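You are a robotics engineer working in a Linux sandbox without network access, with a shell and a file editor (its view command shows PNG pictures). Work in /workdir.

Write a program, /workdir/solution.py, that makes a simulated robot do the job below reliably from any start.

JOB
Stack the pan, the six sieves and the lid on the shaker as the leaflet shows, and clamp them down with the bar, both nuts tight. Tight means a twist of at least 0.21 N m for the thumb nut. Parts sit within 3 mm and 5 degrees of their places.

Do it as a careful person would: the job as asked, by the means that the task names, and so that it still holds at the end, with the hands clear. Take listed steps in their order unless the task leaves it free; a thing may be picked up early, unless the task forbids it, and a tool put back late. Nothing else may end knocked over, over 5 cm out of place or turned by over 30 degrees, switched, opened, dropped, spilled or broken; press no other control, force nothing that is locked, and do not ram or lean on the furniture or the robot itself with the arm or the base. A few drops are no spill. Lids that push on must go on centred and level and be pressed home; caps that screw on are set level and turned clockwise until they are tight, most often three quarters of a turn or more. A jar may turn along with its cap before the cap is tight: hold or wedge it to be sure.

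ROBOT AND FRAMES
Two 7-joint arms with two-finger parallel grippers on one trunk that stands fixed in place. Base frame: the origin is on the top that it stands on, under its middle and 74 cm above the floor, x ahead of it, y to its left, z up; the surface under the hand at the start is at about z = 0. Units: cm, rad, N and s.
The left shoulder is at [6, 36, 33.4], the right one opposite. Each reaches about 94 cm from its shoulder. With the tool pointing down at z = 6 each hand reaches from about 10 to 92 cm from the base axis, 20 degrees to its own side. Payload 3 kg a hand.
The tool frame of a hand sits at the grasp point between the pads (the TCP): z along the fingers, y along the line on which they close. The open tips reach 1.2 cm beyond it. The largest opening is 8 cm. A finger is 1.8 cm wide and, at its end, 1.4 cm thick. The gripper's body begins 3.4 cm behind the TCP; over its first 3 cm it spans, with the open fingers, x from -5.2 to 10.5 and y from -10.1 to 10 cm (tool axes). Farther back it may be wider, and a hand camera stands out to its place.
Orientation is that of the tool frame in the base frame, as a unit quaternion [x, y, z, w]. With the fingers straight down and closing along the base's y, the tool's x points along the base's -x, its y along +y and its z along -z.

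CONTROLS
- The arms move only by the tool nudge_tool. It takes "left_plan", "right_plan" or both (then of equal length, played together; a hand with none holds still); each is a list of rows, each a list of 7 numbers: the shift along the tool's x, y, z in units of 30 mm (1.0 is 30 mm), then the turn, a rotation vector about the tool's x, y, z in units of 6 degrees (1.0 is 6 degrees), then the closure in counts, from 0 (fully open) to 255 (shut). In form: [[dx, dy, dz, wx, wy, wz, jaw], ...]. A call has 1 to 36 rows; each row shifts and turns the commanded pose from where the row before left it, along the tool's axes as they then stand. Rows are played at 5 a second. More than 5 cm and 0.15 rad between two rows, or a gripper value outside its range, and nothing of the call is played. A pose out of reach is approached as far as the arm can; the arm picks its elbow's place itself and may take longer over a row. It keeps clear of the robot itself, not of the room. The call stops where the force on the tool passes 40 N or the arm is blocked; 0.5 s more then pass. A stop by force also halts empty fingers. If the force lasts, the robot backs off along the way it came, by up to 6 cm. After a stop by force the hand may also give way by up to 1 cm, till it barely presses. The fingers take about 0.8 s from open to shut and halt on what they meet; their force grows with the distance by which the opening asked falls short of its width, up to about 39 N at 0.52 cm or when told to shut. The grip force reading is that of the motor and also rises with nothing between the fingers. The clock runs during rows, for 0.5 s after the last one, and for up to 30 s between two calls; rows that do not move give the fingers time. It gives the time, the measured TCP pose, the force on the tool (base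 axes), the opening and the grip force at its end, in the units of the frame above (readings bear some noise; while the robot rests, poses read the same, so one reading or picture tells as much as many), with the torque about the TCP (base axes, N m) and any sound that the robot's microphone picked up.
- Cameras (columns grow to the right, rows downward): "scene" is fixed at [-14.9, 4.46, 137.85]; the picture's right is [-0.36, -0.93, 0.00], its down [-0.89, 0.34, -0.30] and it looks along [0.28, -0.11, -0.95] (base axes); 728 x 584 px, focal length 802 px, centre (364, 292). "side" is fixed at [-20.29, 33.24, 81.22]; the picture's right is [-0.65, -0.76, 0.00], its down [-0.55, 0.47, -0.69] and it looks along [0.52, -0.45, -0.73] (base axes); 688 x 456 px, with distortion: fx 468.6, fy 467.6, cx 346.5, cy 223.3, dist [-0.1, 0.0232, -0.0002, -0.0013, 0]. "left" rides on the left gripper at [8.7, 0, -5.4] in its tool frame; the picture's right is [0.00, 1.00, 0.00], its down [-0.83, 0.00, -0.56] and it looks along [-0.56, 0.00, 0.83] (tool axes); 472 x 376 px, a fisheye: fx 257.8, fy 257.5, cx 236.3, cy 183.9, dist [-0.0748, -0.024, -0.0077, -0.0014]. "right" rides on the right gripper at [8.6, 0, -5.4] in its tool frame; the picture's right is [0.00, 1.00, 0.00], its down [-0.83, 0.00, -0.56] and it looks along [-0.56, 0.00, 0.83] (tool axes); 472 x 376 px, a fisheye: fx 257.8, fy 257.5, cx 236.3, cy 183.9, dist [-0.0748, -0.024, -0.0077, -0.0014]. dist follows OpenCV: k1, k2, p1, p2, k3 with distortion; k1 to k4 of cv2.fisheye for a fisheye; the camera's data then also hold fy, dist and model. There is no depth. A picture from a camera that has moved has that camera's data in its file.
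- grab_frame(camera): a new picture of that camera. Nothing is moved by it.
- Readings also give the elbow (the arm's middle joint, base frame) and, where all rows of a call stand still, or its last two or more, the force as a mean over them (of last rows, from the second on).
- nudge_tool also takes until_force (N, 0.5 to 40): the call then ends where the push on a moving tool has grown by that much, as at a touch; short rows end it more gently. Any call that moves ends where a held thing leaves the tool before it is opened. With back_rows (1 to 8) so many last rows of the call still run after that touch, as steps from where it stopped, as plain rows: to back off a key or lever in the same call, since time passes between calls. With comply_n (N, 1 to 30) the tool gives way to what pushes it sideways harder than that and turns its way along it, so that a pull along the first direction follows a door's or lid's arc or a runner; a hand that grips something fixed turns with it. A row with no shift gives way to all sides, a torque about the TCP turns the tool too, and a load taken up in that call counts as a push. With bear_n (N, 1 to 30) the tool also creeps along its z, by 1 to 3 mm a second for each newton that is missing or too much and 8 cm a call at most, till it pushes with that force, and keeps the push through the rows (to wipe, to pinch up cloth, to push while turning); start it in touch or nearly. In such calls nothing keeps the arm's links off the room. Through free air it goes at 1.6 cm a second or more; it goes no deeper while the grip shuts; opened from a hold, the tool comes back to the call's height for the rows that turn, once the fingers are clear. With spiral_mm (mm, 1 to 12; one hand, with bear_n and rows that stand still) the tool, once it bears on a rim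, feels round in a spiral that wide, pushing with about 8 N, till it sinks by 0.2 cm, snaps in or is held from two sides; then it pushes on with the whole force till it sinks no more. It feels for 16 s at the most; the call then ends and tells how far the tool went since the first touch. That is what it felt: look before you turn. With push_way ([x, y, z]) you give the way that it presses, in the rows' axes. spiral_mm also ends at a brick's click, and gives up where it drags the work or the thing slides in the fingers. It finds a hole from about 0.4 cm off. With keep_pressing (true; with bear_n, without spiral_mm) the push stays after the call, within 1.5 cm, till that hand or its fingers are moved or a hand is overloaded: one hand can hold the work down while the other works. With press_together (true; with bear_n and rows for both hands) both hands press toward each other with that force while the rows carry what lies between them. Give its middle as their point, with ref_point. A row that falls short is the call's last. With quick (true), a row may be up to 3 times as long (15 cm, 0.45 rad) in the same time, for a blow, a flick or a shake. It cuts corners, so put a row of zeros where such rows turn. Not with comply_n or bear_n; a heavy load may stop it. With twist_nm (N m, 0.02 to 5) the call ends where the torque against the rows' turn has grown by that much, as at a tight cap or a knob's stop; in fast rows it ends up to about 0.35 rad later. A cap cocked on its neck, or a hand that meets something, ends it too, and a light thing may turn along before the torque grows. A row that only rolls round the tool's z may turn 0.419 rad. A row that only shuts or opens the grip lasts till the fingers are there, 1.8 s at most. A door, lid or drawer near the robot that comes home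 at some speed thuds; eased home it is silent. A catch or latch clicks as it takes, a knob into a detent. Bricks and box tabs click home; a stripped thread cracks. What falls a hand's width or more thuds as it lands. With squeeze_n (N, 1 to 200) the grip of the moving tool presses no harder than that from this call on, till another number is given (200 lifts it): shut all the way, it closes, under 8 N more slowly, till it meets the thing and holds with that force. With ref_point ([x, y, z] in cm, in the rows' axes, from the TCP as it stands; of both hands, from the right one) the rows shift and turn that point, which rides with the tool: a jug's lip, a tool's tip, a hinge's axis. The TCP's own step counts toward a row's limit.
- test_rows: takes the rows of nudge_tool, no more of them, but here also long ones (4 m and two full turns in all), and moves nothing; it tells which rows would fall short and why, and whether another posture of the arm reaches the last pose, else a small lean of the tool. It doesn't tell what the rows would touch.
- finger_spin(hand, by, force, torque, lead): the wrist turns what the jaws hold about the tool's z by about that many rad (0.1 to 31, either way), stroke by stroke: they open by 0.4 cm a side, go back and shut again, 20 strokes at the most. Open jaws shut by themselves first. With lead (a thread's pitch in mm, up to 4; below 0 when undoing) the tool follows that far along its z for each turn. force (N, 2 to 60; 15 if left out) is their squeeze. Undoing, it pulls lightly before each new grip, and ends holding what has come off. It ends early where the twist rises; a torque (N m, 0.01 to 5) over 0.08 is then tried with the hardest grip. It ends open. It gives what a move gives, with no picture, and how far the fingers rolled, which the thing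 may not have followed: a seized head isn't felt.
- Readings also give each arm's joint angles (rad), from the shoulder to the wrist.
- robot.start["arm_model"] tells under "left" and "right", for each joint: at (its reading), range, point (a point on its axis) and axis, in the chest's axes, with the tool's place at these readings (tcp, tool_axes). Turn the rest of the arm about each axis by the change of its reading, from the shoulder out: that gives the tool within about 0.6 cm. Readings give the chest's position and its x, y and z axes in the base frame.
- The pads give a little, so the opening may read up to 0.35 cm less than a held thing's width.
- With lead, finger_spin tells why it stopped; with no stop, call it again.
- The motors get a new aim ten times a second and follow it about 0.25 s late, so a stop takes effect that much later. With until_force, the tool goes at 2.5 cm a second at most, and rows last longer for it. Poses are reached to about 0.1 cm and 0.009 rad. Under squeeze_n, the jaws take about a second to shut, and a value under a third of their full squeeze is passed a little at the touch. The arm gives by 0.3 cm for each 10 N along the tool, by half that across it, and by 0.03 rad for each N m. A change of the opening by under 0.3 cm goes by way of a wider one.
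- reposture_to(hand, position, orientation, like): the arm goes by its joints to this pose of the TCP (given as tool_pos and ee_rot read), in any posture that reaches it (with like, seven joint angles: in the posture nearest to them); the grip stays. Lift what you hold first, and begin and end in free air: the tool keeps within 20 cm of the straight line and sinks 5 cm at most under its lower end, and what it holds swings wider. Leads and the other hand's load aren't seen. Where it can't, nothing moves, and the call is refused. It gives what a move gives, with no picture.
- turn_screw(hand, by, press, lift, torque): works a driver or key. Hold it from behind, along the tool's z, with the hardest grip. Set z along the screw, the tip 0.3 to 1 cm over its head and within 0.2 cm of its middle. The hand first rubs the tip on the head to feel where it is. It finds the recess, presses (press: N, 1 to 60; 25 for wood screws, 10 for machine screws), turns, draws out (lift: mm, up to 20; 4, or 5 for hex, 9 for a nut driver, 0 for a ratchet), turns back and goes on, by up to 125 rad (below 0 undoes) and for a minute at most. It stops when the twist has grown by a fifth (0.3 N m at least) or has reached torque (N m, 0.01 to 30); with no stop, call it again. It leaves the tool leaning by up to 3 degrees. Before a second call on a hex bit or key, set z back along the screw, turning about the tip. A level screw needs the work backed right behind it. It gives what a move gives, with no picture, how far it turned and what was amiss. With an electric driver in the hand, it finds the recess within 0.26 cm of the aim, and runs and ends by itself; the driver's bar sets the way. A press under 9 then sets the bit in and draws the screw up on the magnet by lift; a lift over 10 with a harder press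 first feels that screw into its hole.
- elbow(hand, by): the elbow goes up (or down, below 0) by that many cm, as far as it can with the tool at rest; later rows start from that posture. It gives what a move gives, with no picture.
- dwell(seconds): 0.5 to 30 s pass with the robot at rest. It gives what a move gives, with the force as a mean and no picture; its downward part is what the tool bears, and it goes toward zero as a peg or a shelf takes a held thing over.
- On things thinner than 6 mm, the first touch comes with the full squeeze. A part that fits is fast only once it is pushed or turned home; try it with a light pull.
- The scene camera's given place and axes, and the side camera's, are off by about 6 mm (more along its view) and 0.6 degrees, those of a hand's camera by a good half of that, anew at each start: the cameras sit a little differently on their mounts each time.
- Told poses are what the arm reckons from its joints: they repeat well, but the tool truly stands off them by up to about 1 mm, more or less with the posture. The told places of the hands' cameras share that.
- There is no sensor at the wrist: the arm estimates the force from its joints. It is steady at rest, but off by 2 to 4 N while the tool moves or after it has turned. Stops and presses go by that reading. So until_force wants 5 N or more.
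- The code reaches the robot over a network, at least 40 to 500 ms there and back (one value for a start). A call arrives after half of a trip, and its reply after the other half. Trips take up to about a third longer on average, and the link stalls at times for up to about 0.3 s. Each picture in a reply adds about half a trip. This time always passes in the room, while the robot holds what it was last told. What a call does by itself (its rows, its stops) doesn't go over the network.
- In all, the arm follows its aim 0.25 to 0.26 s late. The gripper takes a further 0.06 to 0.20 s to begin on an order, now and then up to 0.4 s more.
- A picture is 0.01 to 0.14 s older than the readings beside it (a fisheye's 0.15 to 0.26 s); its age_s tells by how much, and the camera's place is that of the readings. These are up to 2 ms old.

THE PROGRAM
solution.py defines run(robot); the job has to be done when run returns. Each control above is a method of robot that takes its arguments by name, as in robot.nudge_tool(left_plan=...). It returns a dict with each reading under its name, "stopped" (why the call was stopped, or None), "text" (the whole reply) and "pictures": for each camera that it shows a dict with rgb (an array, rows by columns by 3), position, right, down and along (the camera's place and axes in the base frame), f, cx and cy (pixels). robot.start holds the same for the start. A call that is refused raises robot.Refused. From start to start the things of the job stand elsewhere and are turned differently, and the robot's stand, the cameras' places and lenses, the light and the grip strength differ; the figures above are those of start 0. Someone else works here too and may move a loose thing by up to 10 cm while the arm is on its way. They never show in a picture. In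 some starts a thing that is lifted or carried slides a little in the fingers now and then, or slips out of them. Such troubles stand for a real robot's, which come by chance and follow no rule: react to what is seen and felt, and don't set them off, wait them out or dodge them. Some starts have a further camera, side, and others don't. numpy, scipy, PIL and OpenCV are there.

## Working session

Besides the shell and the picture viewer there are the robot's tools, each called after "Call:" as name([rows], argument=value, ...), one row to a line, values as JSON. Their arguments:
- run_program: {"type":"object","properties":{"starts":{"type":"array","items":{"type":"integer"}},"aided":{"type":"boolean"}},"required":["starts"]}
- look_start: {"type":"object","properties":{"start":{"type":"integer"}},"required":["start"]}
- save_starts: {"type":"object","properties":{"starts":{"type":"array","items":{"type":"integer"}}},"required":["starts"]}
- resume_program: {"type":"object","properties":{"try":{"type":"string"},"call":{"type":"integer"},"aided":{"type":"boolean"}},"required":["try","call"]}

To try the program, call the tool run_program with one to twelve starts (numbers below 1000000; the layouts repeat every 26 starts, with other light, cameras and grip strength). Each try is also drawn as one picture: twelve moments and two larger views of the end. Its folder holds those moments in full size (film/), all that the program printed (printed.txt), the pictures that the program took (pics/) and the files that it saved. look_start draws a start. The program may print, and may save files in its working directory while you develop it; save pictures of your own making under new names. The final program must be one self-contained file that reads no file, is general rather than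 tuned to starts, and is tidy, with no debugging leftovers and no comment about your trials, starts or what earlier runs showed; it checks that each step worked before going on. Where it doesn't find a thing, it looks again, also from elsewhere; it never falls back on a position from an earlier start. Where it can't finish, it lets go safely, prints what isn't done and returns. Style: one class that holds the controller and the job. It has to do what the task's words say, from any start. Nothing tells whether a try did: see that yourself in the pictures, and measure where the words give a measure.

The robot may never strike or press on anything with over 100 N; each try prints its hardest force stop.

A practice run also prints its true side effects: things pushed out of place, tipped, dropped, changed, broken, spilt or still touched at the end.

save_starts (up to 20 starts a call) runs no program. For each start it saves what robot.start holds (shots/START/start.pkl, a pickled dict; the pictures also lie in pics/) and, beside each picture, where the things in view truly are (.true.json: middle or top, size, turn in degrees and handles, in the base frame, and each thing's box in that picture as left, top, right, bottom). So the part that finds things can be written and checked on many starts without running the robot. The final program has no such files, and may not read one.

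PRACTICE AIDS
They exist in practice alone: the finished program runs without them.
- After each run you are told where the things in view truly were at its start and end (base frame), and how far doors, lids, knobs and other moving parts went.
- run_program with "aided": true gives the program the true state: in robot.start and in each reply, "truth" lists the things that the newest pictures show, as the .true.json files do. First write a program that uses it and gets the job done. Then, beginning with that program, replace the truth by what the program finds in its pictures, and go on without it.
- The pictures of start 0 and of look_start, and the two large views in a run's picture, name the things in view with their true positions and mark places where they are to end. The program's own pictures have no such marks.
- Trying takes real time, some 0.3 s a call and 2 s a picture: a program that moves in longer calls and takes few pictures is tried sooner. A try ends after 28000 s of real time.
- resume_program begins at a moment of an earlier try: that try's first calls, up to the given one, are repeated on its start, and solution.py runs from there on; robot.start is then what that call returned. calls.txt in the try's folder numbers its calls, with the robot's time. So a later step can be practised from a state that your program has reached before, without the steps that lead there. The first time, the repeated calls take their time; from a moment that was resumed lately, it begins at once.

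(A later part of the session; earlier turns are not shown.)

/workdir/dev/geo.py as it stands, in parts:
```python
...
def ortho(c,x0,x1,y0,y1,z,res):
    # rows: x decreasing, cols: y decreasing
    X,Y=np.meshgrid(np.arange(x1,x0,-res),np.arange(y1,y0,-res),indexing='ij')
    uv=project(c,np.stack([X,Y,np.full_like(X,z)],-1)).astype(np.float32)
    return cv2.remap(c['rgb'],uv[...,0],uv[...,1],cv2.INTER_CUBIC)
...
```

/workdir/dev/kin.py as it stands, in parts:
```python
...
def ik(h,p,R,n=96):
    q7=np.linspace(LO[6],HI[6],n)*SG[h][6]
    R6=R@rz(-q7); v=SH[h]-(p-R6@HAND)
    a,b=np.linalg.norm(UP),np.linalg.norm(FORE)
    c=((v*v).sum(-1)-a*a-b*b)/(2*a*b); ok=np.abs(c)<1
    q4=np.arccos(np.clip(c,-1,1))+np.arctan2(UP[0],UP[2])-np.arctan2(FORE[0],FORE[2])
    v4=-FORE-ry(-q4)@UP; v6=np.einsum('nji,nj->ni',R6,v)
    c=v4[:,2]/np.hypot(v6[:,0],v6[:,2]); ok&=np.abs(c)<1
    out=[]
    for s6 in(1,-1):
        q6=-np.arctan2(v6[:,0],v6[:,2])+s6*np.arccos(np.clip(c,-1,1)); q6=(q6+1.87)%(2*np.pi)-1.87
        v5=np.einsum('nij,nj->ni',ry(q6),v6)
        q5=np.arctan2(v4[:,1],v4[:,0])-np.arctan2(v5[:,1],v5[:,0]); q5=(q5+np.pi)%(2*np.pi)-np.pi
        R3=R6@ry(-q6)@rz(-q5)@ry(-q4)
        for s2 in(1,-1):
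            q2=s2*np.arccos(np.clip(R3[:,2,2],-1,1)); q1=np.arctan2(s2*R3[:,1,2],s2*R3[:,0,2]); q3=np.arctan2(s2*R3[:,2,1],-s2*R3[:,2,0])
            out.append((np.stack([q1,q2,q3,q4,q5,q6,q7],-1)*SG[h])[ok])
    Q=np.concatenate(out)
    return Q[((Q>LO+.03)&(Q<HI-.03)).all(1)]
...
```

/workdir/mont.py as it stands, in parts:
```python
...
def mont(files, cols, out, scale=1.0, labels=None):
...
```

```bash
cd /workdir; cat dev/ba.py; cat dev/fit.py; cat dev/t7.py; cat mont.py truth.py; cat dev/e.py
```

```text
from geo import *
from scipy.optimize import least_squares
import time
np.set_printoptions(precision=3,suppress=True,linewidth=150)
def adj(c,m):
    A=axes(c); B=A@Rot.from_rotvec(m[3:]).as_matrix(); d=dict(c)
    d['position']=c['position']+A@m[:3]; d['right'],d['down'],d['along']=B.T; return d
def feats(c):
    g=cv2.cvtColor(c['rgb'],cv2.COLOR_RGB2GRAY)
    v,u=np.mgrid[:g.shape[0],:g.shape[1]]
    mask=((np.hypot(u-c['cx'],v-c['cy'])<225)&(v<335)&~((v>238)&(abs(u-c['cx'])>85))).astype(np.uint8)
    k,d=cv2.SIFT_create(contrastThreshold=0.008,enable_precise_upscale=True).detectAndCompute(g,mask)
    d=np.sqrt(d/d.sum(1,keepdims=True))
    return np.array([p.pt for p in k]),d,np.array([p.size for p in k])
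def pairs(cams,off=0.0):
    F=[feats(c) for c in cams]; D=[rays(c,f[0]+off) for c,f in zip(cams,F)]; out=[]
    for i in range(len(cams)):
        for j in range(i):
            b=cams[j]['position']-cams[i]['position']
            if np.linalg.norm(b)<3: continue
            n=np.cross(D[i],b); n/=np.linalg.norm(n,axis=1,keepdims=True)
            S=F[i][1]@F[j][1].T; S[np.abs(n@D[j].T)>0.05]=0
            a=S.argmax(1); s=np.sort(S,1)[:,-2:]; d=np.sqrt(np.maximum(2-2*s,0))
            ok=(S.argmax(0)[a]==np.arange(len(a)))&(d[:,1]<0.75*d[:,0])&(d[:,1]<0.5)&(F[i][2]<9)
            for k in np.nonzero(ok)[0]: out.append((i,j,D[i][k]@axes(cams[i]),D[j][a[k]]@axes(cams[j])))
    return [np.array(x) for x in zip(*out)]
def resid(m,cams,P,ret=False):
    i,j,a,b=P
    A=np.array([axes(c) for c in cams]); O=np.array([c['position'] for c in cams])+A@m[:3]; A=A@Rot.from_rotvec(m[3:6]).as_matrix()
    da=np.einsum('nij,nj->ni',A[i],a); db=np.einsum('nij,nj->ni',A[j],b); t=O[j]-O[i]
    na=np.cross(da,t); nb=np.cross(db,t)
    r=(na*db).sum(1)/np.sqrt((na*na).sum(1)+(nb*nb).sum(1))*258
    if ret:
        n=np.cross(da,db); s=(np.cross(t,db)*n).sum(1)/(n*n).sum(1); return r,O[i]+da*s[:,None]
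    return r
def calib(cams,off=0.0,verbose=True):
    P=pairs(cams,off); m=np.zeros(6)
    for sc in (2,0.7,0.3):
        o=least_squares(lambda m:np.r_[resid(m,cams,P),m[:3]/0.35*.2,m[3:]/0.006*.2],m,loss='cauchy',f_scale=sc,x_scale=[1,1,1,.02,.02,.02]); m=o.x
    r=resid(m,cams,P)
    if verbose: print(len(r),'n<.5',(abs(r)<.5).sum(),'med',np.median(abs(r)).round(3),'med0',np.median(abs(resid(m*0,cams,P))).round(2),'tool t',axes(cams[0])@m[:3],'deg',np.degrees(m[3:]))
    return m,P
if __name__=='__main__':
    L=pickle.load(open('../runs/005_start4/log.pkl','rb'))
    cams=[l[1] for l in L if l[0]=='right'][:11]
    for off in (-.5,0,.5): 
        t=time.time(); m,P=calib(cams,off); print(time.time()-t)
    calib(cams[:4]); calib(cams[:5]); calib(cams[:1]+cams[4:]); calib(cams[:3]+cams[10:])
from geo import *
from scipy.optimize import least_squares
np.set_printoptions(precision=3,suppress=True,linewidth=150)
def circle(x,y,z,r,n=72):
    a=np.arange(n)*2*np.pi/n; e=np.stack([np.cos(a),np.sin(a),0*a],1)
    return np.array([x,y,z])+r*e,e
def sample(img,uv):
    uv=uv.astype(np.float32); return cv2.remap(img,uv[...,0],uv[...,1],cv2.INTER_CUBIC,borderMode=cv2.BORDER_REPLICATE)
def edges(c,P,T,N,reach,pol):
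    img=np.log(c['rgb'].astype(np.float32)+12)
    uv=project(c,P); t=project(c,P+.01*T)-uv; n=np.stack([t[:,1],-t[:,0]],1); n/=np.linalg.norm(n,axis=1,keepdims=True)
    n*=np.sign(((project(c,P+.01*N)-uv)*n).sum(1))[:,None]
    s=np.arange(-reach-1,reach+1.01,.25); v=sample(img,uv[:,None]+s[None,:,None]*n[:,None])
    g=v[:,6:]-v[:,:-6]; g=np.linalg.norm(g,axis=2) if pol==0 else pol*g.sum(2)/1.73
    k=g.argmax(1); best=g.max(1); ok=(k>0)&(k<g.shape[1]-1)&(best>.08)&(np.hypot(*(uv-[c['cx'],c['cy']]).T)<228)&(uv[:,1]>2)
    return uv+s[3:-3][k][:,None]*n,n,ok
def fitc(cams,model,x,reaches=(4,2.5,1.5,1.5)):
    x=np.array(x,float)
    for reach in reaches:
        obs=[]
        for c in cams:
            for i,(P,N,pol) in enumerate(model(x)):
                obs.append((c,i,*edges(c,P,np.cross(N,[0,0,1]),N,reach,pol)))
        def res(x):
            M=model(x); return np.concatenate([((project(c,M[i][0])-e)*n).sum(1)[ok] for c,i,e,n,ok in obs])
        o=least_squares(res,x,loss='cauchy',f_scale=.4); x=o.x
    return x,len(o.fun),np.median(abs(o.fun))
if __name__=='__main__':
    cams=pickle.load(open('cams4.pkl','rb'))
    ring=lambda x:[(*circle(*x[:3],x[3]),-1),(*circle(*x[:3],x[4]),1)]
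    print('ring',fitc(cams[:4]+cams[10:],ring,[31,-3.5,5,2.9,3.6]))
    print('ring',fitc(cams[:4],ring,[31,-3.5,5,2.9,3.6]))
    for nm,p in (('red',[29.5,-20.6,2.5,2.95]),('pan',[40.5,-22.8,2.7,2.95]),('lid',[40,-40.1,.8,2.95]),('nut',[22.8,-32.7,1.8,1.5]),('nut',[52.6,-29.9,1.8,1.5])):
        print(nm,fitc(cams[4:10],lambda x:[(*circle(*x),0)],p))
from kin import *
import re,sys,json
np.set_printoptions(precision=3,suppress=True,linewidth=170)
def jac(h,q):
    T,R,_,_=fk(h,q); J=np.zeros((6,7))
    for i in range(7):
        d=q.copy(); d[i]+=1e-5; T2,R2,_,_=fk(h,d); J[:3,i]=(T2-T)/1e-5/100; J[3:,i]=Rot.from_matrix(R2@R.T).as_rotvec()/1e-5
    return J
def track(h,q,p1,R1,n=30):
    p0,R0,_,_=fk(h,q); rv=Rot.from_matrix(R1@R0.T).as_rotvec(); q=q.copy()
    for k in range(1,n+1):
        p=p0+(p1-p0)*k/n; R=Rot.from_rotvec(rv*k/n).as_matrix()@R0
        for _ in range(2):
            T,Rc,_,_=fk(h,q); q+=np.linalg.pinv(jac(h,q))@np.r_[(p-T)/100,Rot.from_matrix(R@Rc.T).as_rotvec()]
    return q
last={}
for l in open(sys.argv[1]):
    m=re.match(r'(go|jump) (\w+) .*?(\[[^\]]*\]) F',l)
    if not m: continue
    h=m[2]; q=np.array(json.loads(m[3]))
    if m[1]=='go' and h in last:
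        p,R,_,_=fk(h,q); p0=fk(h,last[h])[0]
        if np.linalg.norm(p-p0)>3 or abs(q-last[h]).max()>.2: print(h,p0.round(0),p.round(0),'from',last[h],'got',q,'diff',q-track(h,last[h],p,R))
    last[h]=q
import cv2, numpy as np, sys
def mont(files, cols, out, scale=1.0, labels=None):
    ims=[cv2.imread(f) if isinstance(f,str) else f for f in files]
    ims=[cv2.resize(i,None,fx=scale,fy=scale,interpolation=cv2.INTER_AREA if scale<1 else cv2.INTER_CUBIC) for i in ims]
    h=max(i.shape[0] for i in ims); w=max(i.shape[1] for i in ims)
    rows=(len(ims)+cols-1)//cols
    M=np.zeros((rows*h,cols*w,3),np.uint8)
    for k,i in enumerate(ims):
        r,c=divmod(k,cols); M[r*h:r*h+i.shape[0],c*w:c*w+i.shape[1]]=i
        if labels: cv2.putText(M,str(labels[k]),(c*w+4,r*h+16),0,0.55,(0,255,255),1,cv2.LINE_AA)
    cv2.imwrite(out,M)
import json,glob
def truth(i):
    T=[]
    for f in sorted(glob.glob(f'shots/{i}/pics/*.true.json')):
        for t in json.load(open(f))['things']:
            if not any(u['name']==t['name'] and u['centre']==t['centre'] for u in T): T.append(t)
    return T
if __name__=='__main__':
  import pickle
  for i in range(26):
    T=truth(i)
    s=pickle.load(open(f'shots/{i}/start.pkl','rb'))
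    print(i, list(s['pictures']), s['left_tool_pos'], s['right_tool_pos'], s['chest position'], s['arm_model']['left']['point'][0], s['arm_model']['right']['point'][0])
    print('   ', '; '.join(f"{t['name'].replace(' sieve','')} {t['centre']}"+(f" y{t['yaw']} t{t['tilt']}" if t['name'] in('clamp bar','leaflet','bar rest') or t['tilt'] else '') for t in sorted(T,key=lambda t:t['name'])))
def run(robot):
    r=R(robot); h='right'
    r.jump('left',[38,22,36],pose())
    C=np.array([30.97,-3.49])
    def pick(p,z,yaw):
        r.jump(h,[*p,32],pose(yaw)); r.go(h,[*p,8],pose(yaw)); r.pic(h); r.go(h,[*p,z],pose(yaw),step=2); r.grip(h,255,squeeze_n=20); r.pic(h); r.go(h,[*p,32],pose(yaw)); r.pic(h)
    def show():
        r.jump(h,[38,-12,36],pose(90))
        r.jump('left',[38,-2,43.5],pose(-90,56)); r.pic('left')
        r.go('left',[38,-3,40],pose(-90,75)); r.pic('left')
        r.jump('left',[38,22,38],pose(-90))
    def probe(z,offs):
        r.jump(h,[*C,32],pose(54)); r.go(h,[*C,20],pose(54),until_force=15); r.pic(h); r.go(h,[*C,z+3],pose(54),until_force=15); r.pic(h)
        for o in offs:
            r.go(h,[*(C+o),z+1.0],pose(54),step=1); r.go(h,[*(C+o),z-1],pose(54),step=.15,until_force=8); print('   OFF',o,r.s[h+'_moment'])
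            if o is offs[-1]: break
            r.go(h,[*(C+o),z+1.0],pose(54),step=1)
        r.pic(h); r.grip(h,30); r.pic(h); r.go(h,[*C,z+4],pose(54)); r.pic(h); r.go(h,[*C,32],pose(54)); r.grip(h,0)
    pick([40.5,-22.8],3.0,0); show()
    probe(8.6,[(0,0),(.1,0),(.2,0),(.3,0),(.45,0),(-.15,0),(-.3,0),(0,.15),(0,.3),(0,-.15),(0,-.3),(0,0)][:]+[(0.,0.)])
    pick([29.5,-20.6],2.1,100); show()
    probe(10.0,[(0,0),(.1,0),(.2,0),(.3,0),(.45,0),(-.15,0),(-.3,0),(0,.15),(0,.3),(0,-.15),(0,-.3),(0,0)][:]+[(0.,0.)])
    pick([40,-40.1],2.6,0); show(); r.jump(h,[40,-40.1,32],pose(0)); r.go(h,[40,-40.1,2.65],pose(0)); r.grip(h,0); r.go(h,[40,-40.1,32],pose(0))
    pick([52.6,-29.9],1.6,90); show(); r.jump(h,[52.6,-29.9,32],pose(90)); r.go(h,[52.6,-29.9,1.65],pose(90)); r.grip(h,0); r.go(h,[52.6,-29.9,32],pose(90))
    r.save()
```

View /workdir/start0/pics/000_scene.png

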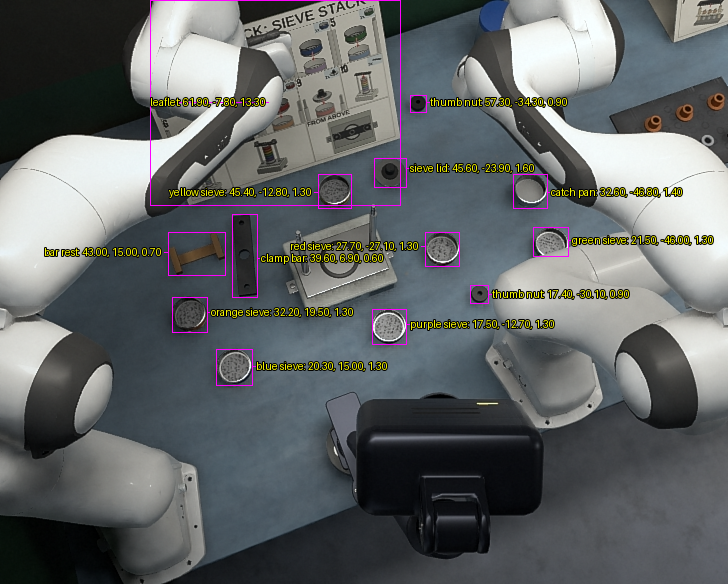

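View /workdir/start0/pics/000_side.png

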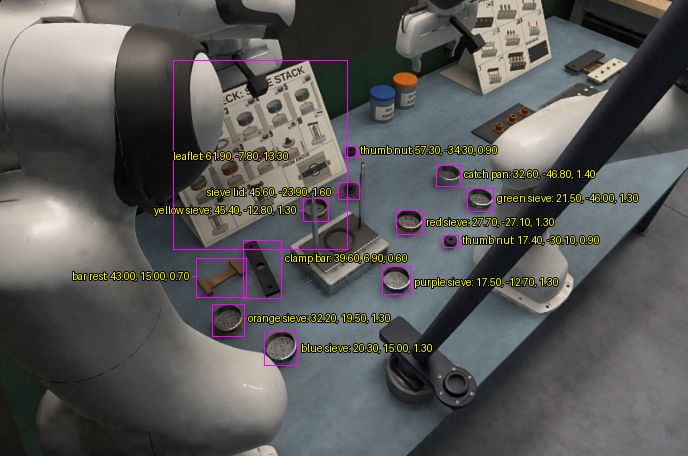

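```bash
cd /workdir; python truth.py | sed 's/, /,/g' | cut -c1-520 | grep -v '^[0-9]' | head -26; ls shots/0/pics runs/006_start4 ; cat shots/0/pics/000_scene.true.json | head -c 900
```

```text
    bar rest [43.0,15.0,0.7] y-90.0 t0; blue [20.3,15.0,1.3]; catch pan [32.6,-46.8,1.4]; clamp bar [39.6,6.9,0.6] y-14.0 t0; green [21.5,-46.0,1.3]; leaflet [61.9,-7.8,13.3] y-91.0 t0; orange [32.2,19.5,1.3]; purple [17.5,-12.7,1.3]; red [27.7,-27.1,1.3]; sieve lid [45.6,-23.9,1.6]; thumb nut [17.4,-30.1,0.9]; thumb nut [57.3,-34.3,0.9]; yellow [45.4,-12.8,1.3]
    blue [13.6,19.3,1.3]; catch pan [51.0,-36.3,1.4]; clamp bar [12.7,4.2,0.6] y-70.0 t0; green [29.0,-23.2,1.3]; iron powder tin [65.0,-43.5,4.5]; leaflet [61.9,1.5,13.3] y-90.0 t0; orange [43.1,41.9,1.3]; purple [45.9,12.0,1.3]; red [39.4,-15.3,1.3]; sieve lid [44.6,1.4,1.6]; thumb nut [29.4,-15.2,0.9]; thumb nut [46.7,-24.3,0.9]; yellow [27.1,20.6,1.3]
    bar rest [43.0,15.0,0.7] y-90.0 t0; blue [20.9,22.2,1.3]; catch pan [22.0,-40.7,1.4]; clamp bar [41.7,3.3,0.6] y-174.0 t0; green [27.7,-28.6,1.3]; leaflet [61.9,-6.5,13.3] y-90.0 t0; orange [31.8,14.8,1.3]; purple [16.2,4.9,1.3]; red [13.7,-6.8,1.3]; sieve lid [18.5,-23.8,1.6]; thumb nut [47.7,-17.3,0.9]; thumb nut [33.4,-47.3,0.9]; yellow [34.9,32.9,1.3]
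    blue [27.0,31.1,1.3]; catch pan [28.7,-29.4,1.4]; clamp bar [41.8,35.7,0.6] y151.0 t0; green [44.3,-38.2,1.3]; leaflet [61.5,-11.2,13.3] y-87.0 t0; orange [27.8,21.1,1.3]; purple [17.2,9.0,1.3]; red [45.1,-16.9,1.3]; sieve lid [17.5,-22.1,1.6]; thumb nut [18.7,-8.8,0.9]; thumb nut [43.4,-4.7,0.9]; yellow [44.6,9.3,1.3]
    blue [45.6,5.3,1.3]; catch pan [40.5,-22.8,1.4]; clamp bar [49.7,29.1,0.6] y-7.0 t0; green [18.1,-25.4,1.3]; iron powder tin [65.0,-48.5,4.5]; leaflet [61.9,-3.5,13.3] y-90.0 t0; orange [7.2,13.5,1.3]; purple [17.9,8.7,1.3]; red [29.5,-20.6,1.3]; sieve lid [40.0,-40.1,1.6]; thumb nut [22.8,-32.7,0.9]; thumb nut [52.6,-29.9,0.9]; yellow [29.5,22.2,1.3]
    bar rest [44.8,12.5,0.7] y-98.0 t0; blue [30.0,24.7,1.3]; catch pan [25.3,-27.3,1.4]; clamp bar [46.5,6.2,1.8] y-88.0 t9; green [44.6,-11.6,1.3]; leaflet [61.7,-0.9,13.3] y-91.0 t0; orange [17.2,18.2,1.3]; purple [32.4,14.3,1.3]; red [11.8,1.3,1.3]; sieve lid [42.7,-39.0,1.6]; thumb nut [40.2,1.6,0.9]; thumb nut [46.1,-23.3,0.9]; yellow [42.3,29.0,1.3]
    bar rest [43.0,23.3,0.7] y-89.0 t0; blue [20.6,10.7,1.3]; catch pan [30.1,-43.3,1.4]; clamp bar [38.9,29.9,1.6] y-25.0 t12; green [20.3,-20.1,1.3]; leaflet [61.9,-3.5,13.3] y-90.0 t0; orange [32.8,12.7,1.3]; purple [12.0,21.1,1.3]; red [38.0,-23.2,1.3]; sieve lid [48.9,-37.2,1.6]; thumb nut [17.0,-2.0,0.9]; thumb nut [28.0,-27.0,0.9]; yellow [46.1,4.1,1.3]
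    blue [45.6,20.6,1.3]; catch pan [17.3,-26.7,1.4]; clamp bar [45.5,36.0,1.8] y81.0 t9; green [15.4,0.7,1.3]; leaflet [61.9,6.5,13.3] y-90.0 t0; orange [17.2,12.5,1.3]; purple [3.9,16.9,1.3]; red [23.3,-10.7,1.3]; sieve lid [49.9,-21.1,1.6]; thumb nut [36.4,-8.7,0.9]; thumb nut [39.8,-16.6,0.9]; yellow [29.3,23.6,1.3]
    blue [19.8,13.3,1.3]; catch pan [25.5,-31.7,1.4]; clamp bar [35.0,27.4,1.5] y142.0 t6; green [19.8,-19.6,1.3]; iron powder tin [65.0,-38.5,4.5]; leaflet [60.8,7.0,13.3] y-90.0 t0; orange [43.7,4.9,1.3]; purple [20.7,-2.9,1.3]; red [45.4,-12.7,1.3]; sieve lid [44.9,-25.6,1.6]; thumb nut [41.7,-2.7,0.9]; thumb nut [34.7,-13.1,0.9]; yellow [48.3,37.0,1.3]
    blue [24.0,35.0,1.3]; catch pan [53.9,-30.9,1.4]; clamp bar [44.2,28.0,0.6] y-9.0 t0; green [43.8,-17.3,1.3]; leaflet [60.5,-0.7,13.3] y-92.0 t0; orange [33.2,17.3,1.3]; purple [13.4,8.7,1.3]; red [35.0,-27.3,1.3]; sieve lid [43.2,-3.9,1.6]; thumb nut [15.3,-6.1,0.9]; thumb nut [32.6,-18.8,0.9]; yellow [16.2,21.1,1.3]
    blue [22.3,20.1,1.3]; catch pan [38.6,-9.8,1.4]; clamp bar [52.6,39.0,0.6] y67.0 t0; green [45.6,16.9,1.3]; iron powder tin [65.0,-38.5,4.5]; leaflet [61.9,6.5,13.3] y-90.0 t0; orange [38.4,45.9,1.3]; purple [44.2,1.1,1.3]; red [36.7,-30.4,1.3]; sieve lid [14.2,-0.7,1.6]; thumb nut [8.8,-10.9,0.9]; thumb nut [49.3,-18.0,0.9]; yellow [5.7,19.6,1.3]
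    blue [19.4,23.7,1.3]; catch pan [28.3,-18.4,1.4]; clamp bar [31.1,11.9,0.6] y163.0 t0; green [45.4,-12.4,1.3]; leaflet [62.2,-4.7,13.3] y-90.0 t0; orange [15.1,-15.9,1.3]; purple [29.6,24.6,1.3]; red [17.8,-7.5,1.3]; sieve lid [45.5,-23.3,1.6]; thumb nut [34.6,-26.4,0.9]; thumb nut [6.5,-17.7,0.9]; yellow [45.1,4.6,1.3]
    bar rest [38.0,30.0,0.7] y-90.0 t0; blue [12.9,3.1,1.3]; catch pan [26.1,-20.2,1.4]; clamp bar [28.6,35.1,1.3] y175.0 t5; green [25.1,-9.7,1.3]; leaflet [56.9,6.5,13.3] y-90.0 t0; orange [20.7,25.3,1.3]; purple [39.8,1.5,1.3]; red [36.6,-11.1,1.3]; sieve lid [15.9,-24.1,1.6]; thumb nut [33.3,-23.4,0.9]; thumb nut [44.4,-21.8,0.9]; yellow [41.4,46.1,1.3]
    bar rest [43.0,40.0,0.7] y-90.0 t0; blue [43.6,56.2,1.3]; catch pan [32.5,-21.0,1.4]; clamp bar [48.4,35.4,0.6] y-89.0 t0; green [11.3,-6.2,1.3]; leaflet [62.0,14.3,13.3] y-91.0 t0; orange [30.5,42.1,1.3]; purple [16.8,22.0,1.3]; red [14.5,10.1,1.3]; sieve lid [27.4,-5.7,1.6]; thumb nut [48.8,-17.4,0.9]; thumb nut [21.9,-15.2,0.9]; yellow [20.3,58.6,1.3]
    bar rest [43.0,30.0,0.7] y-90.0 t0; blue [25.3,34.0,1.3]; catch pan [12.7,-21.6,1.4]; clamp bar [34.5,44.2,0.6] y164.0 t0; green [11.6,-3.8,1.3]; iron powder tin [65.0,-38.5,4.5]; leaflet [59.8,15.4,13.3] y-87.0 t0; orange [42.1,14.4,1.3]; purple [15.6,26.9,1.3]; red [40.5,-5.6,1.3]; sieve lid [31.4,-13.0,1.6]; thumb nut [50.4,-13.1,0.9]; thumb nut [55.9,-11.6,0.9]; yellow [12.1,9.9,1.3]
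    blue [11.6,73.2,1.3]; bronze powder tin [66.0,-9.0,4.5]; catch pan [37.8,15.9,1.4]; clamp bar [34.7,66.0,0.6] y116.0 t0; green [55.5,16.7,1.3]; iron powder tin [65.0,1.5,4.5]; orange [20.5,59.7,1.3]; purple [15.1,48.6,1.3]; red [26.4,33.9,1.3]; sieve lid [15.3,16.0,1.6]; thumb nut [44.7,44.3,0.9]; thumb nut [42.3,32.8,0.9]; yellow [37.0,80.6,1.3]
    blue [13.3,15.8,1.3]; catch pan [15.0,6.2,1.4]; clamp bar [27.3,44.3,0.6] y154.0 t0; green [16.0,-11.0,1.3]; iron powder tin [65.0,-38.5,4.5]; leaflet [61.1,11.8,13.3] y-88.0 t0; orange [18.3,27.5,1.3]; purple [29.5,23.6,1.3]; red [43.4,-8.8,1.3]; sieve lid [43.7,-24.7,1.6]; thumb nut [23.2,-11.5,0.9]; thumb nut [33.1,-18.1,0.9]; yellow [44.7,15.4,1.3]
    blue [16.9,24.2,1.3]; catch pan [36.9,-33.2,1.4]; clamp bar [51.9,27.2,0.6] y7.0 t0; green [17.3,-23.1,1.3]; leaflet [59.2,-4.6,13.3] y-91.0 t0; orange [14.0,9.2,1.3]; purple [34.9,12.5,1.3]; red [44.2,-11.6,1.3]; sieve lid [15.5,-6.9,1.6]; thumb nut [33.4,-14.2,0.9]; thumb nut [50.1,-30.8,0.9]; yellow [35.5,32.8,1.3]
    bar rest [43.0,40.0,0.7] y-90.0 t0; blue [16.4,19.5,1.3]; catch pan [21.3,-1.7,1.4]; clamp bar [43.5,15.9,0.6] y-77.0 t0; green [20.6,-11.4,1.3]; iron powder tin [65.0,-28.5,4.5]; leaflet [61.2,16.2,13.3] y-86.0 t0; orange [27.3,50.5,1.3]; purple [29.3,35.8,1.3]; red [35.0,1.7,1.3]; sieve lid [37.9,-10.1,1.6]; thumb nut [48.6,-17.6,0.9]; thumb nut [25.1,-21.8,0.9]; yellow [50.8,49.4,1.3]
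    bar rest [43.0,30.0,0.7] y-90.0 t0; blue [20.9,22.3,1.3]; catch pan [22.4,-31.2,1.4]; clamp bar [55.0,36.3,0.6] y-21.0 t0; green [14.8,-21.2,1.3]; leaflet [60.2,3.6,13.3] y-88.0 t0; orange [30.9,30.9,1.3]; purple [43.6,0.8,1.3]; red [31.9,-13.8,1.3]; sieve lid [18.5,4.6,1.6]; thumb nut [10.7,-3.0,0.9]; thumb nut [44.6,-16.2,0.9]; yellow [28.7,45.9,1.3]
    bar rest [40.1,28.9,0.7] y-54.0 t0; blue [44.5,12.3,1.3]; catch pan [29.2,-34.0,1.4]; clamp bar [40.1,28.9,2.0] y-54.0 t0; green [16.6,3.3,1.3]; leaflet [61.9,1.6,13.3] y-89.0 t0; orange [16.0,16.1,1.3]; purple [24.7,38.2,1.3]; red [25.9,-15.5,1.3]; sieve lid [35.3,-9.5,1.6]; thumb nut [45.8,-9.1,0.9]; thumb nut [39.4,-18.3,0.9]; yellow [27.8,26.3,1.3]
    blue [11.4,58.0,1.3]; catch pan [15.6,22.0,1.4]; clamp bar [43.1,55.9,1.8] y125.0 t9; green [30.7,9.3,1.3]; leaflet [62.4,27.2,13.3] y-91.0 t0; orange [24.5,42.1,1.3]; purple [36.9,43.3,1.3]; red [46.4,15.8,1.3]; sieve lid [32.0,-8.1,1.6]; thumb nut [32.9,1.9,0.9]; thumb nut [46.9,0.5,0.9]; yellow [46.4,36.5,1.3]
    blue [10.4,62.3,1.3]; catch pan [31.0,13.0,1.4]; clamp bar [44.7,66.6,1.5] y46.0 t6; green [15.6,21.7,1.3]; leaflet [56.9,31.5,13.3] y-90.0 t0; orange [11.4,48.6,1.3]; purple [34.8,46.4,1.3]; red [46.0,4.3,1.3]; sieve lid [25.9,1.1,1.6]; thumb nut [39.1,33.2,0.9]; thumb nut [36.8,26.2,0.9]; yellow [18.7,61.7,1.3]
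    bar rest [43.5,17.4,0.7] y-94.0 t0; blue [44.6,4.0,1.3]; catch pan [17.3,-8.1,1.4]; clamp bar [43.5,17.4,2.0] y-94.0 t0; green [39.8,-21.5,1.3]; leaflet [61.8,-10.9,13.3] y-90.0 t0; orange [31.7,16.2,1.3]; purple [15.0,5.7,1.3]; red [20.7,-18.7,1.3]; sieve lid [36.6,-30.9,1.6]; thumb nut [22.0,-40.1,0.9]; thumb nut [42.7,-13.3,0.9]; yellow [34.4,25.9,1.3]
    bar rest [45.3,15.5,0.7] y-82.0 t0; blue [35.3,28.2,1.3]; catch pan [10.2,-14.3,1.4]; clamp bar [45.3,15.5,2.0] y-82.0 t0; green [22.5,-28.4,1.3]; iron powder tin [65.0,-53.5,4.5]; leaflet [60.7,-14.3,13.3] y-90.0 t0; orange [17.9,-0.6,1.3]; purple [22.4,13.5,1.3]; red [43.7,-37.0,1.3]; sieve lid [20.1,-14.8,1.6]; thumb nut [35.1,-32.2,0.9]; thumb nut [45.2,-11.2,0.9]; yellow [45.2,-1.5,1.3]
    blue [10.8,15.2,1.3]; catch pan [21.0,-12.7,1.4]; clamp bar [28.3,41.7,1.4] y-88.0 t6; green [13.4,-25.1,1.3]; leaflet [56.5,3.3,13.3] y-90.0 t0; orange [11.8,-1.5,1.3]; purple [39.2,-0.9,1.3]; red [40.3,-37.0,1.3]; sieve lid [36.1,-10.3,1.6]; thumb nut [21.4,-32.9,0.9]; thumb nut [22.3,-20.2,0.9]; yellow [21.7,19.7,1.3]
runs/006_start4:
calls.txt
film
film.png
log.pkl
pics
printed.txt
solution.py

shots/0/pics:
000_left.json
000_left.png
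000_left.true.json
000_right.json
000_right.png
000_right.true.json
000_scene.json
000_scene.png
000_scene.true.json
000_side.json
000_side.png
000_side.true.json
{"time_s": 0.0, "things": [{"name": "catch pan", "centre": [32.6, -46.8, 1.4], "size": [5.9, 5.9, 2.7], "yaw": -172.0, "tilt": 0, "foot_top_z": [0.0, 2.7], "box": [513, 174, 547, 208]}, {"name": "purple sieve", "centre": [17.5, -12.7, 1.3], "size": [5.9, 5.9, 2.5], "yaw": -68.0, "tilt": 0, "foot_top_z": [0.0, 2.5], "box": [372, 309, 406, 344]}, {"name": "blue sieve", "centre": [20.3, 15.0, 1.3], "size": [5.9, 5.9, 2.5], "yaw": -123.0, "tilt": 0, "foot_top_z": [0.0, 2.5], "box": [216, 349, 252, 385]}, {"name": "green sieve", "centre": [21.5, -46.0, 1.3], "size": [5.9, 5.9, 2.5], "yaw": -158.0, "tilt": 0, "foot_top_z": [0.0, 2.5], "box": [533, 227, 568, 256]}, {"name": "yellow sieve", "centre": [45.4, -12.8, 1.3], "size": [5.9, 5.9, 2.5], "yaw": 29.0, "tilt": 0, "foot_top_z": [0.0, 2.5], "box": [318, 174, 351, 208]}, {"name": "orange sieve", "centre": [32.2, 19.5, 1.3], "size": [5.9, 5.9, 
```

```bash
cd /workdir; cat > dev/v1.py <<'E'
import pickle,sys
sys.path.insert(0,'/workdir')
from mont import mont
L=pickle.load(open('/workdir/runs/006_start4/log.pkl','rb'))
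for i,l in enumerate(L): print(i,l[0],l[2][l[0]+'_tool_pos'],l[2][l[0]+'_width'])
idx=[0,1,2,5,6,7,8,10,11,12,16,17,18,20,21,22,25,26,27]
mont([L[i][1]['rgb'][:,:,::-1].copy() for i in idx if i<len(L)],5,'/workdir/v/a.png',.8,idx)
E
python dev/v1.py; ls v
```

```text
0 right [40.47, -22.88, 7.98] 8.0
1 right [40.44, -22.77, 2.97] 5.89
2 right [40.57, -22.82, 32.01] 5.89
3 left [37.98, -1.96, 43.55] 8.0
4 left [37.98, -3.05, 39.94] 8.0
5 right [31.02, -3.46, 20.04] 5.89
6 right [31.01, -3.57, 11.67] 5.89
7 right [31.04, -3.43, 8.26] 5.89
8 right [31.04, -3.43, 8.25] 7.1
9 right [30.92, -3.56, 12.64] 7.1
10 right [29.35, -20.58, 8.03] 8.0
11 right [28.2, -20.92, 2.64] 5.82
12 right [29.39, -20.66, 32.0] 5.82
13 left [37.98, -2.05, 43.48] 8.0
14 left [38.03, -2.97, 39.98] 8.0
15 right [31.03, -3.53, 19.93] 5.82
16 right [30.95, -3.55, 13.05] 5.82
17 right [31.02, -3.49, 10.26] 5.79
18 right [31.01, -3.5, 10.26] 7.1
19 right [30.98, -3.49, 13.96] 7.1
20 right [39.85, -40.12, 7.98] 8.0
21 right [39.99, -40.09, 2.63] 1.73
22 right [39.86, -40.08, 32.0] 1.73
23 left [38.02, -2.02, 43.51] 8.0
24 left [38.0, -2.98, 40.0] 8.0
25 right [52.68, -29.88, 7.99] 8.0
26 right [52.56, -29.81, 1.58] 2.94
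27 right [52.47, -30.04, 32.0] 2.94
28 left [37.97, -1.99, 43.45] 8.0
29 left [37.99, -3.0, 40.08] 8.0
a.png
b.png
```

View /workdir/v/a.png

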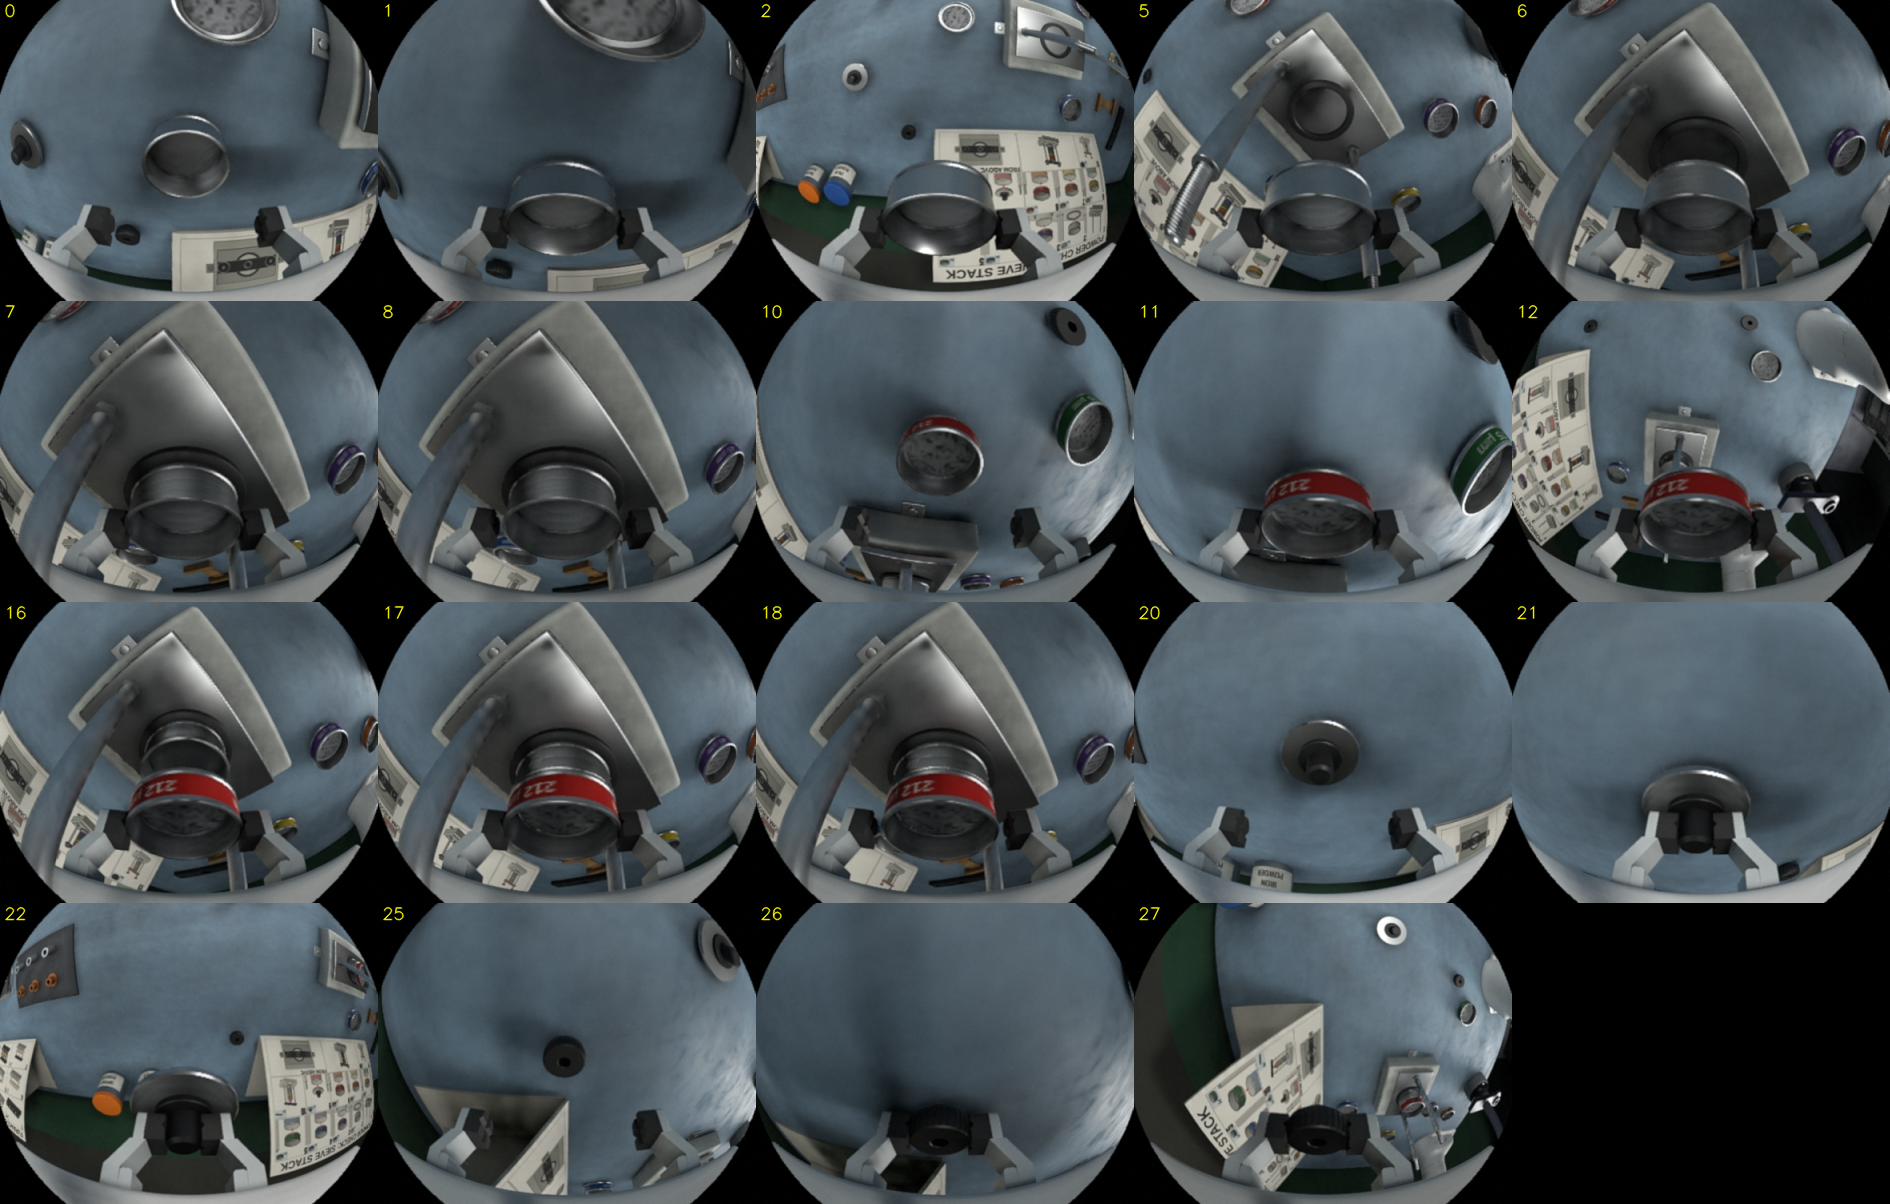

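```bash
mkdir -p /workdir/src; cd /workdir; cat > src/a_arm.py <<'E'
"""Stack the pan, the six sieves and the lid on the shaker and clamp them down.

Lengths are in cm, angles in rad, places in the base frame unless a name says otherwise.
"""
import cv2
import numpy as np
from scipy.optimize import least_squares
from scipy.spatial.transform import Rotation

# ---------------------------------------------------------------- the arms

HANDS = ("left", "right")
OTHER = {"left": "right", "right": "left"}
UP = np.array([0.0, 0.0, 1.0])
SHOULDER = {"left": np.array([6.0, 36.0, 33.4]), "right": np.array([6.0, -36.0, 33.4])}
MIRROR = {"left": np.array([-1.0, 1, -1, 1, -1, 1, -1]), "right": np.ones(7)}
UPPER_ARM = np.array([8.25, 0.0, 31.6])
FOREARM = np.array([-8.25, 0.0, 38.4])
WRIST_TO_TCP = np.array([-8.8, 0.0, 20.7])
JOINT_LOW = np.array([-2.862, -1.728, -2.862, 0.62, -2.862, -0.576, -3.648])
JOINT_HIGH = np.array([2.862, 1.728, 2.862, 3.037, 2.862, 3.124, 2.077])
JOINT_SPARE = np.array([0.27, 0.27, 0.27, 0.1, 0.27, 0.2, 0.27])

# Balls (x, y, z, radius) that cover each link, in that link's frame, and the gap that each link keeps.
LINK_BALLS = [np.array(balls, float) for balls in (
    [(0, 0, -14, 5.7), (0, -3, -7, 5.9), (0, -7, 0, 6.2)],
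    [(0, 7, 0, 6.2), (0, 0, 0, 5.7), (0, 3, 7, 5.9), (0, 0, 14, 5.7), (0, 0, 20, 5.6)],
    [(2, 1.5, 25, 5.8), (5, 4, 29, 5.8), (8.25, 5.5, 31.6, 6)],
    [(0, -5.5, 0, 6), (0, 0, 0, 5.6), (-4, -3.5, 4, 5.8), (-8.25, 0, 10, 5.6)],
    [(0, 0, -24, 5.6), (0, 1, -20, 5.4), (0, 5, -16, 4), (0, 7.5, -11, 3.6), (0, 8, -6, 4.2), (0, 8, 0, 5.4)],
    [(0, 0, 0, 5.2), (0, 4, 0, 5.2), (-4.4, 0, 0, 5.2), (-8.8, 0, -4, 4.6), (-8.8, 0, 0, 4.6), (-8.8, 0, 4, 4.5)])]
LINK_GAP = (0.0, 2.0, 3.5, 3.5, 2.5, 1.0)
HAND_BALLS = np.array([(0, y, -5.2, 1.9) for y in np.linspace(-8.6, 8.6, 9)]
                      + [(0, y, -9.4, 3.0) for y in np.linspace(-7.6, 7.6, 5)]
                      + [(0, 0, -14, 4.5), (0, 6.8, -13, 2.8), (9, 0, -6.4, 2.0), (5.5, 0, -8.3, 1.6), (-3.4, 0, -7, 2.6)])
HAND_GAP = 0.6


def rot_z(angle):
    c, s = np.cos(angle), np.sin(angle)
    o = np.zeros_like(c)
    return np.stack([c, -s, o, s, c, o, o, o, o + 1], -1).reshape(np.shape(angle) + (3, 3))


def rot_y(angle):
    c, s = np.cos(angle), np.sin(angle)
    o = np.zeros_like(c)
    return np.stack([c, o, s, o, o + 1, o, -s, o, c], -1).reshape(np.shape(angle) + (3, 3))


def rot_vec(vector):
    return Rotation.from_rotvec(vector).as_matrix()


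def turn_between(axes, goal):
    """The rotation vector, in base axes, that takes axes to goal."""
    return Rotation.from_matrix(goal @ np.swapaxes(axes, -1, -2)).as_rotvec()


def tool_axes(yaw, lean=0.0):
    """Fingers down and the camera looking along yaw; with lean the fingers point that way too."""
    return rot_z(yaw) @ rot_y(np.pi - lean)


def link_frames(hand, q):
    """Origin and axes of each link for joint angles q (..., 7); the last frame is the tool's."""
    q = np.asarray(q, float) * MIRROR[hand]
    origin, axes, frames = SHOULDER[hand] + 0 * q[..., :3], np.eye(3), []
    offsets = {3: UPPER_ARM, 4: FOREARM, 6: WRIST_TO_TCP}
    for j in range(7):
        if j in offsets:
            origin = origin + axes @ offsets[j]
        axes = axes @ (rot_y if j % 2 else rot_z)(q[..., j])
        frames.append((origin, axes))
    return frames


def tool_pose(hand, q):
    return link_frames(hand, q)[-1]


def within_limits(q, share=1.0):
    return ((q > JOINT_LOW + share * JOINT_SPARE) & (q < JOINT_HIGH - share * JOINT_SPARE)).all(-1)


def postures(hand, point, axes):
    """Joint angles that put the tool at this pose, sampled over the last joint's range."""
    q7 = np.linspace(JOINT_LOW[6], JOINT_HIGH[6], 160) * MIRROR[hand][6]
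    wrist_axes = axes @ rot_z(-q7)
    back = SHOULDER[hand] - point + wrist_axes @ WRIST_TO_TCP
    upper, fore = np.linalg.norm(UPPER_ARM), np.linalg.norm(FOREARM)
    bend = ((back ** 2).sum(1) - upper ** 2 - fore ** 2) / (2 * upper * fore)
    q4 = (np.arccos(np.clip(bend, -1, 1)) + np.arctan2(UPPER_ARM[0], UPPER_ARM[2])
          - np.arctan2(FOREARM[0], FOREARM[2]))
    back4 = -FOREARM - rot_y(-q4) @ UPPER_ARM
    back6 = np.einsum("nji,nj->ni", wrist_axes, back)
    swing = back4[:, 2] / np.hypot(back6[:, 0], back6[:, 2])
    found = []
    for wrist_side in (1, -1):
        q6 = wrist_side * np.arccos(np.clip(swing, -1, 1)) - np.arctan2(back6[:, 0], back6[:, 2])
        q6 = (q6 + 1.87) % (2 * np.pi) - 1.87
        back5 = np.einsum("nij,nj->ni", rot_y(q6), back6)
        q5 = np.arctan2(back4[:, 1], back4[:, 0]) - np.arctan2(back5[:, 1], back5[:, 0])
        q5 = (q5 + np.pi) % (2 * np.pi) - np.pi
        m = wrist_axes @ rot_y(-q6) @ rot_z(-q5) @ rot_y(-q4)
        for s in (1, -1):
            q = np.stack([np.arctan2(s * m[:, 1, 2], s * m[:, 0, 2]), s * np.arccos(np.clip(m[:, 2, 2], -1, 1)),
                          np.arctan2(s * m[:, 2, 1], -s * m[:, 2, 0]), q4, q5, q6, q7], 1) * MIRROR[hand]
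            found.append(q[(abs(bend) < 1) & (abs(swing) < 1) & within_limits(q)])
    return np.concatenate(found)


def strain(q):
    """How awkward a posture is: twisted, stretched or near the end of a joint's range."""
    room = np.minimum(q - JOINT_LOW, JOINT_HIGH - q) - JOINT_SPARE
    return (q ** 2) @ [0.1, 0.05, 0.5, 0, 0.4, 0, 0.02] + (6 * np.maximum(0.35 - room, 0) ** 2).sum(-1)


def follow(hand, q, shift, turn=(0, 0, 0), steps=8):
    """The postures (steps + 1, n, 7) that arms at q (n, 7) pass when their tool moves in a straight line."""
    path = [np.array(q, float)]
    start, start_axes = tool_pose(hand, path[0])
    for k in range(1, steps + 1):
        q = path[-1]
        goal, goal_axes = start + np.multiply(shift, k / steps), rot_vec(np.multiply(turn, k / steps)) @ start_axes
        for _ in range(2):
            frames = link_frames(hand, q)
            tcp, axes = frames[-1]
            spin = np.stack([a[..., 1 if j % 2 else 2] * MIRROR[hand][j] for j, (_, a) in enumerate(frames)], 1)
            lever = tcp[:, None] - np.stack([o for o, _ in frames], 1)
            jacobian = np.concatenate([np.cross(spin, lever) / 100, spin], 2)
            error = np.concatenate([(goal - tcp) / 100, turn_between(axes, goal_axes)], 1)
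            gram = np.swapaxes(jacobian, 1, 2) @ jacobian + 1e-6 * np.eye(6)
            q = q + (jacobian @ np.linalg.solve(gram, error[..., None]))[..., 0]
        path.append(q)
    return np.array(path)


def finger_balls(opening):
    return np.array([(0, s * (opening / 2 + out), z, r) for s in (1, -1) for out, z, r in ((0.7, 0.3, 0.8), (1.4, -2.2, 1.2))])


def arm_balls(hand, q, tool_balls):
    """Centres (..., n, 3), radii and link numbers of the balls that cover an arm and what rides on its tool."""
    links = LINK_BALLS + [tool_balls]
    centres = [o[..., None, :] + b[:, :3] @ np.swapaxes(a, -1, -2) for (o, a), b in zip(link_frames(hand, q), links)]
    return (np.concatenate(centres, -2), np.concatenate([b[:, 3] for b in links]),
            np.concatenate([np.full(len(b), j) for j, b in enumerate(links)]))


def solid(centre, half=(0, 0, 0), rounding=0.0, axes=np.eye(3)):
    """An obstacle: a box with rounded edges, which may shrink to a rod or a ball."""
    return np.r_[centre, half, rounding, np.ravel(axes)]


def distance(points, solids):
    """From each point (..., 3) to the nearest of the solids."""
    nearest = np.full(points.shape[:-1], np.inf)
    for s in solids:
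        out = np.maximum(abs((points - s[:3]) @ s[7:].reshape(3, 3)) - s[3:6], 0)
        nearest = np.minimum(nearest, np.sqrt(np.einsum("...i,...i", out, out)) - s[6])
    return nearest


def ball_gaps(centres, radii, others, other_radii):
    """The narrowest gap from each ball (..., n, 3) to the other balls (..., m, 3)."""
    square = ((centres ** 2).sum(-1)[..., None] + (others ** 2).sum(-1)[..., None, :]
              - 2 * centres @ np.swapaxes(others, -1, -2))
    return (np.sqrt(np.maximum(square, 0)) - other_radii).min(-1) - radii

E
cat > dev/v2.py <<'E'
import sys; sys.path[:0]=['/workdir','/workdir/dev']
from geo import *
from mont import mont
ims=[]
for i in (0,6,12,15,21,22,24,33):
    c=start(i)['pictures']['scene']
    o=ortho(c,-10,80,-70,100,1.3,.4)
    f=np.log(cv2.GaussianBlur(o,(0,0),.7).astype(np.float32)+6); b=f[...,2]-f[...,0]
    ims+=[o[:,:,::-1].copy(),cv2.applyColorMap(np.clip(b*250+100,0,255).astype(np.uint8),cv2.COLORMAP_TURBO)]
mont(ims,4,'/workdir/v/a.png',1.1)
E
python dev/v2.py
```

```text
(no output)
```

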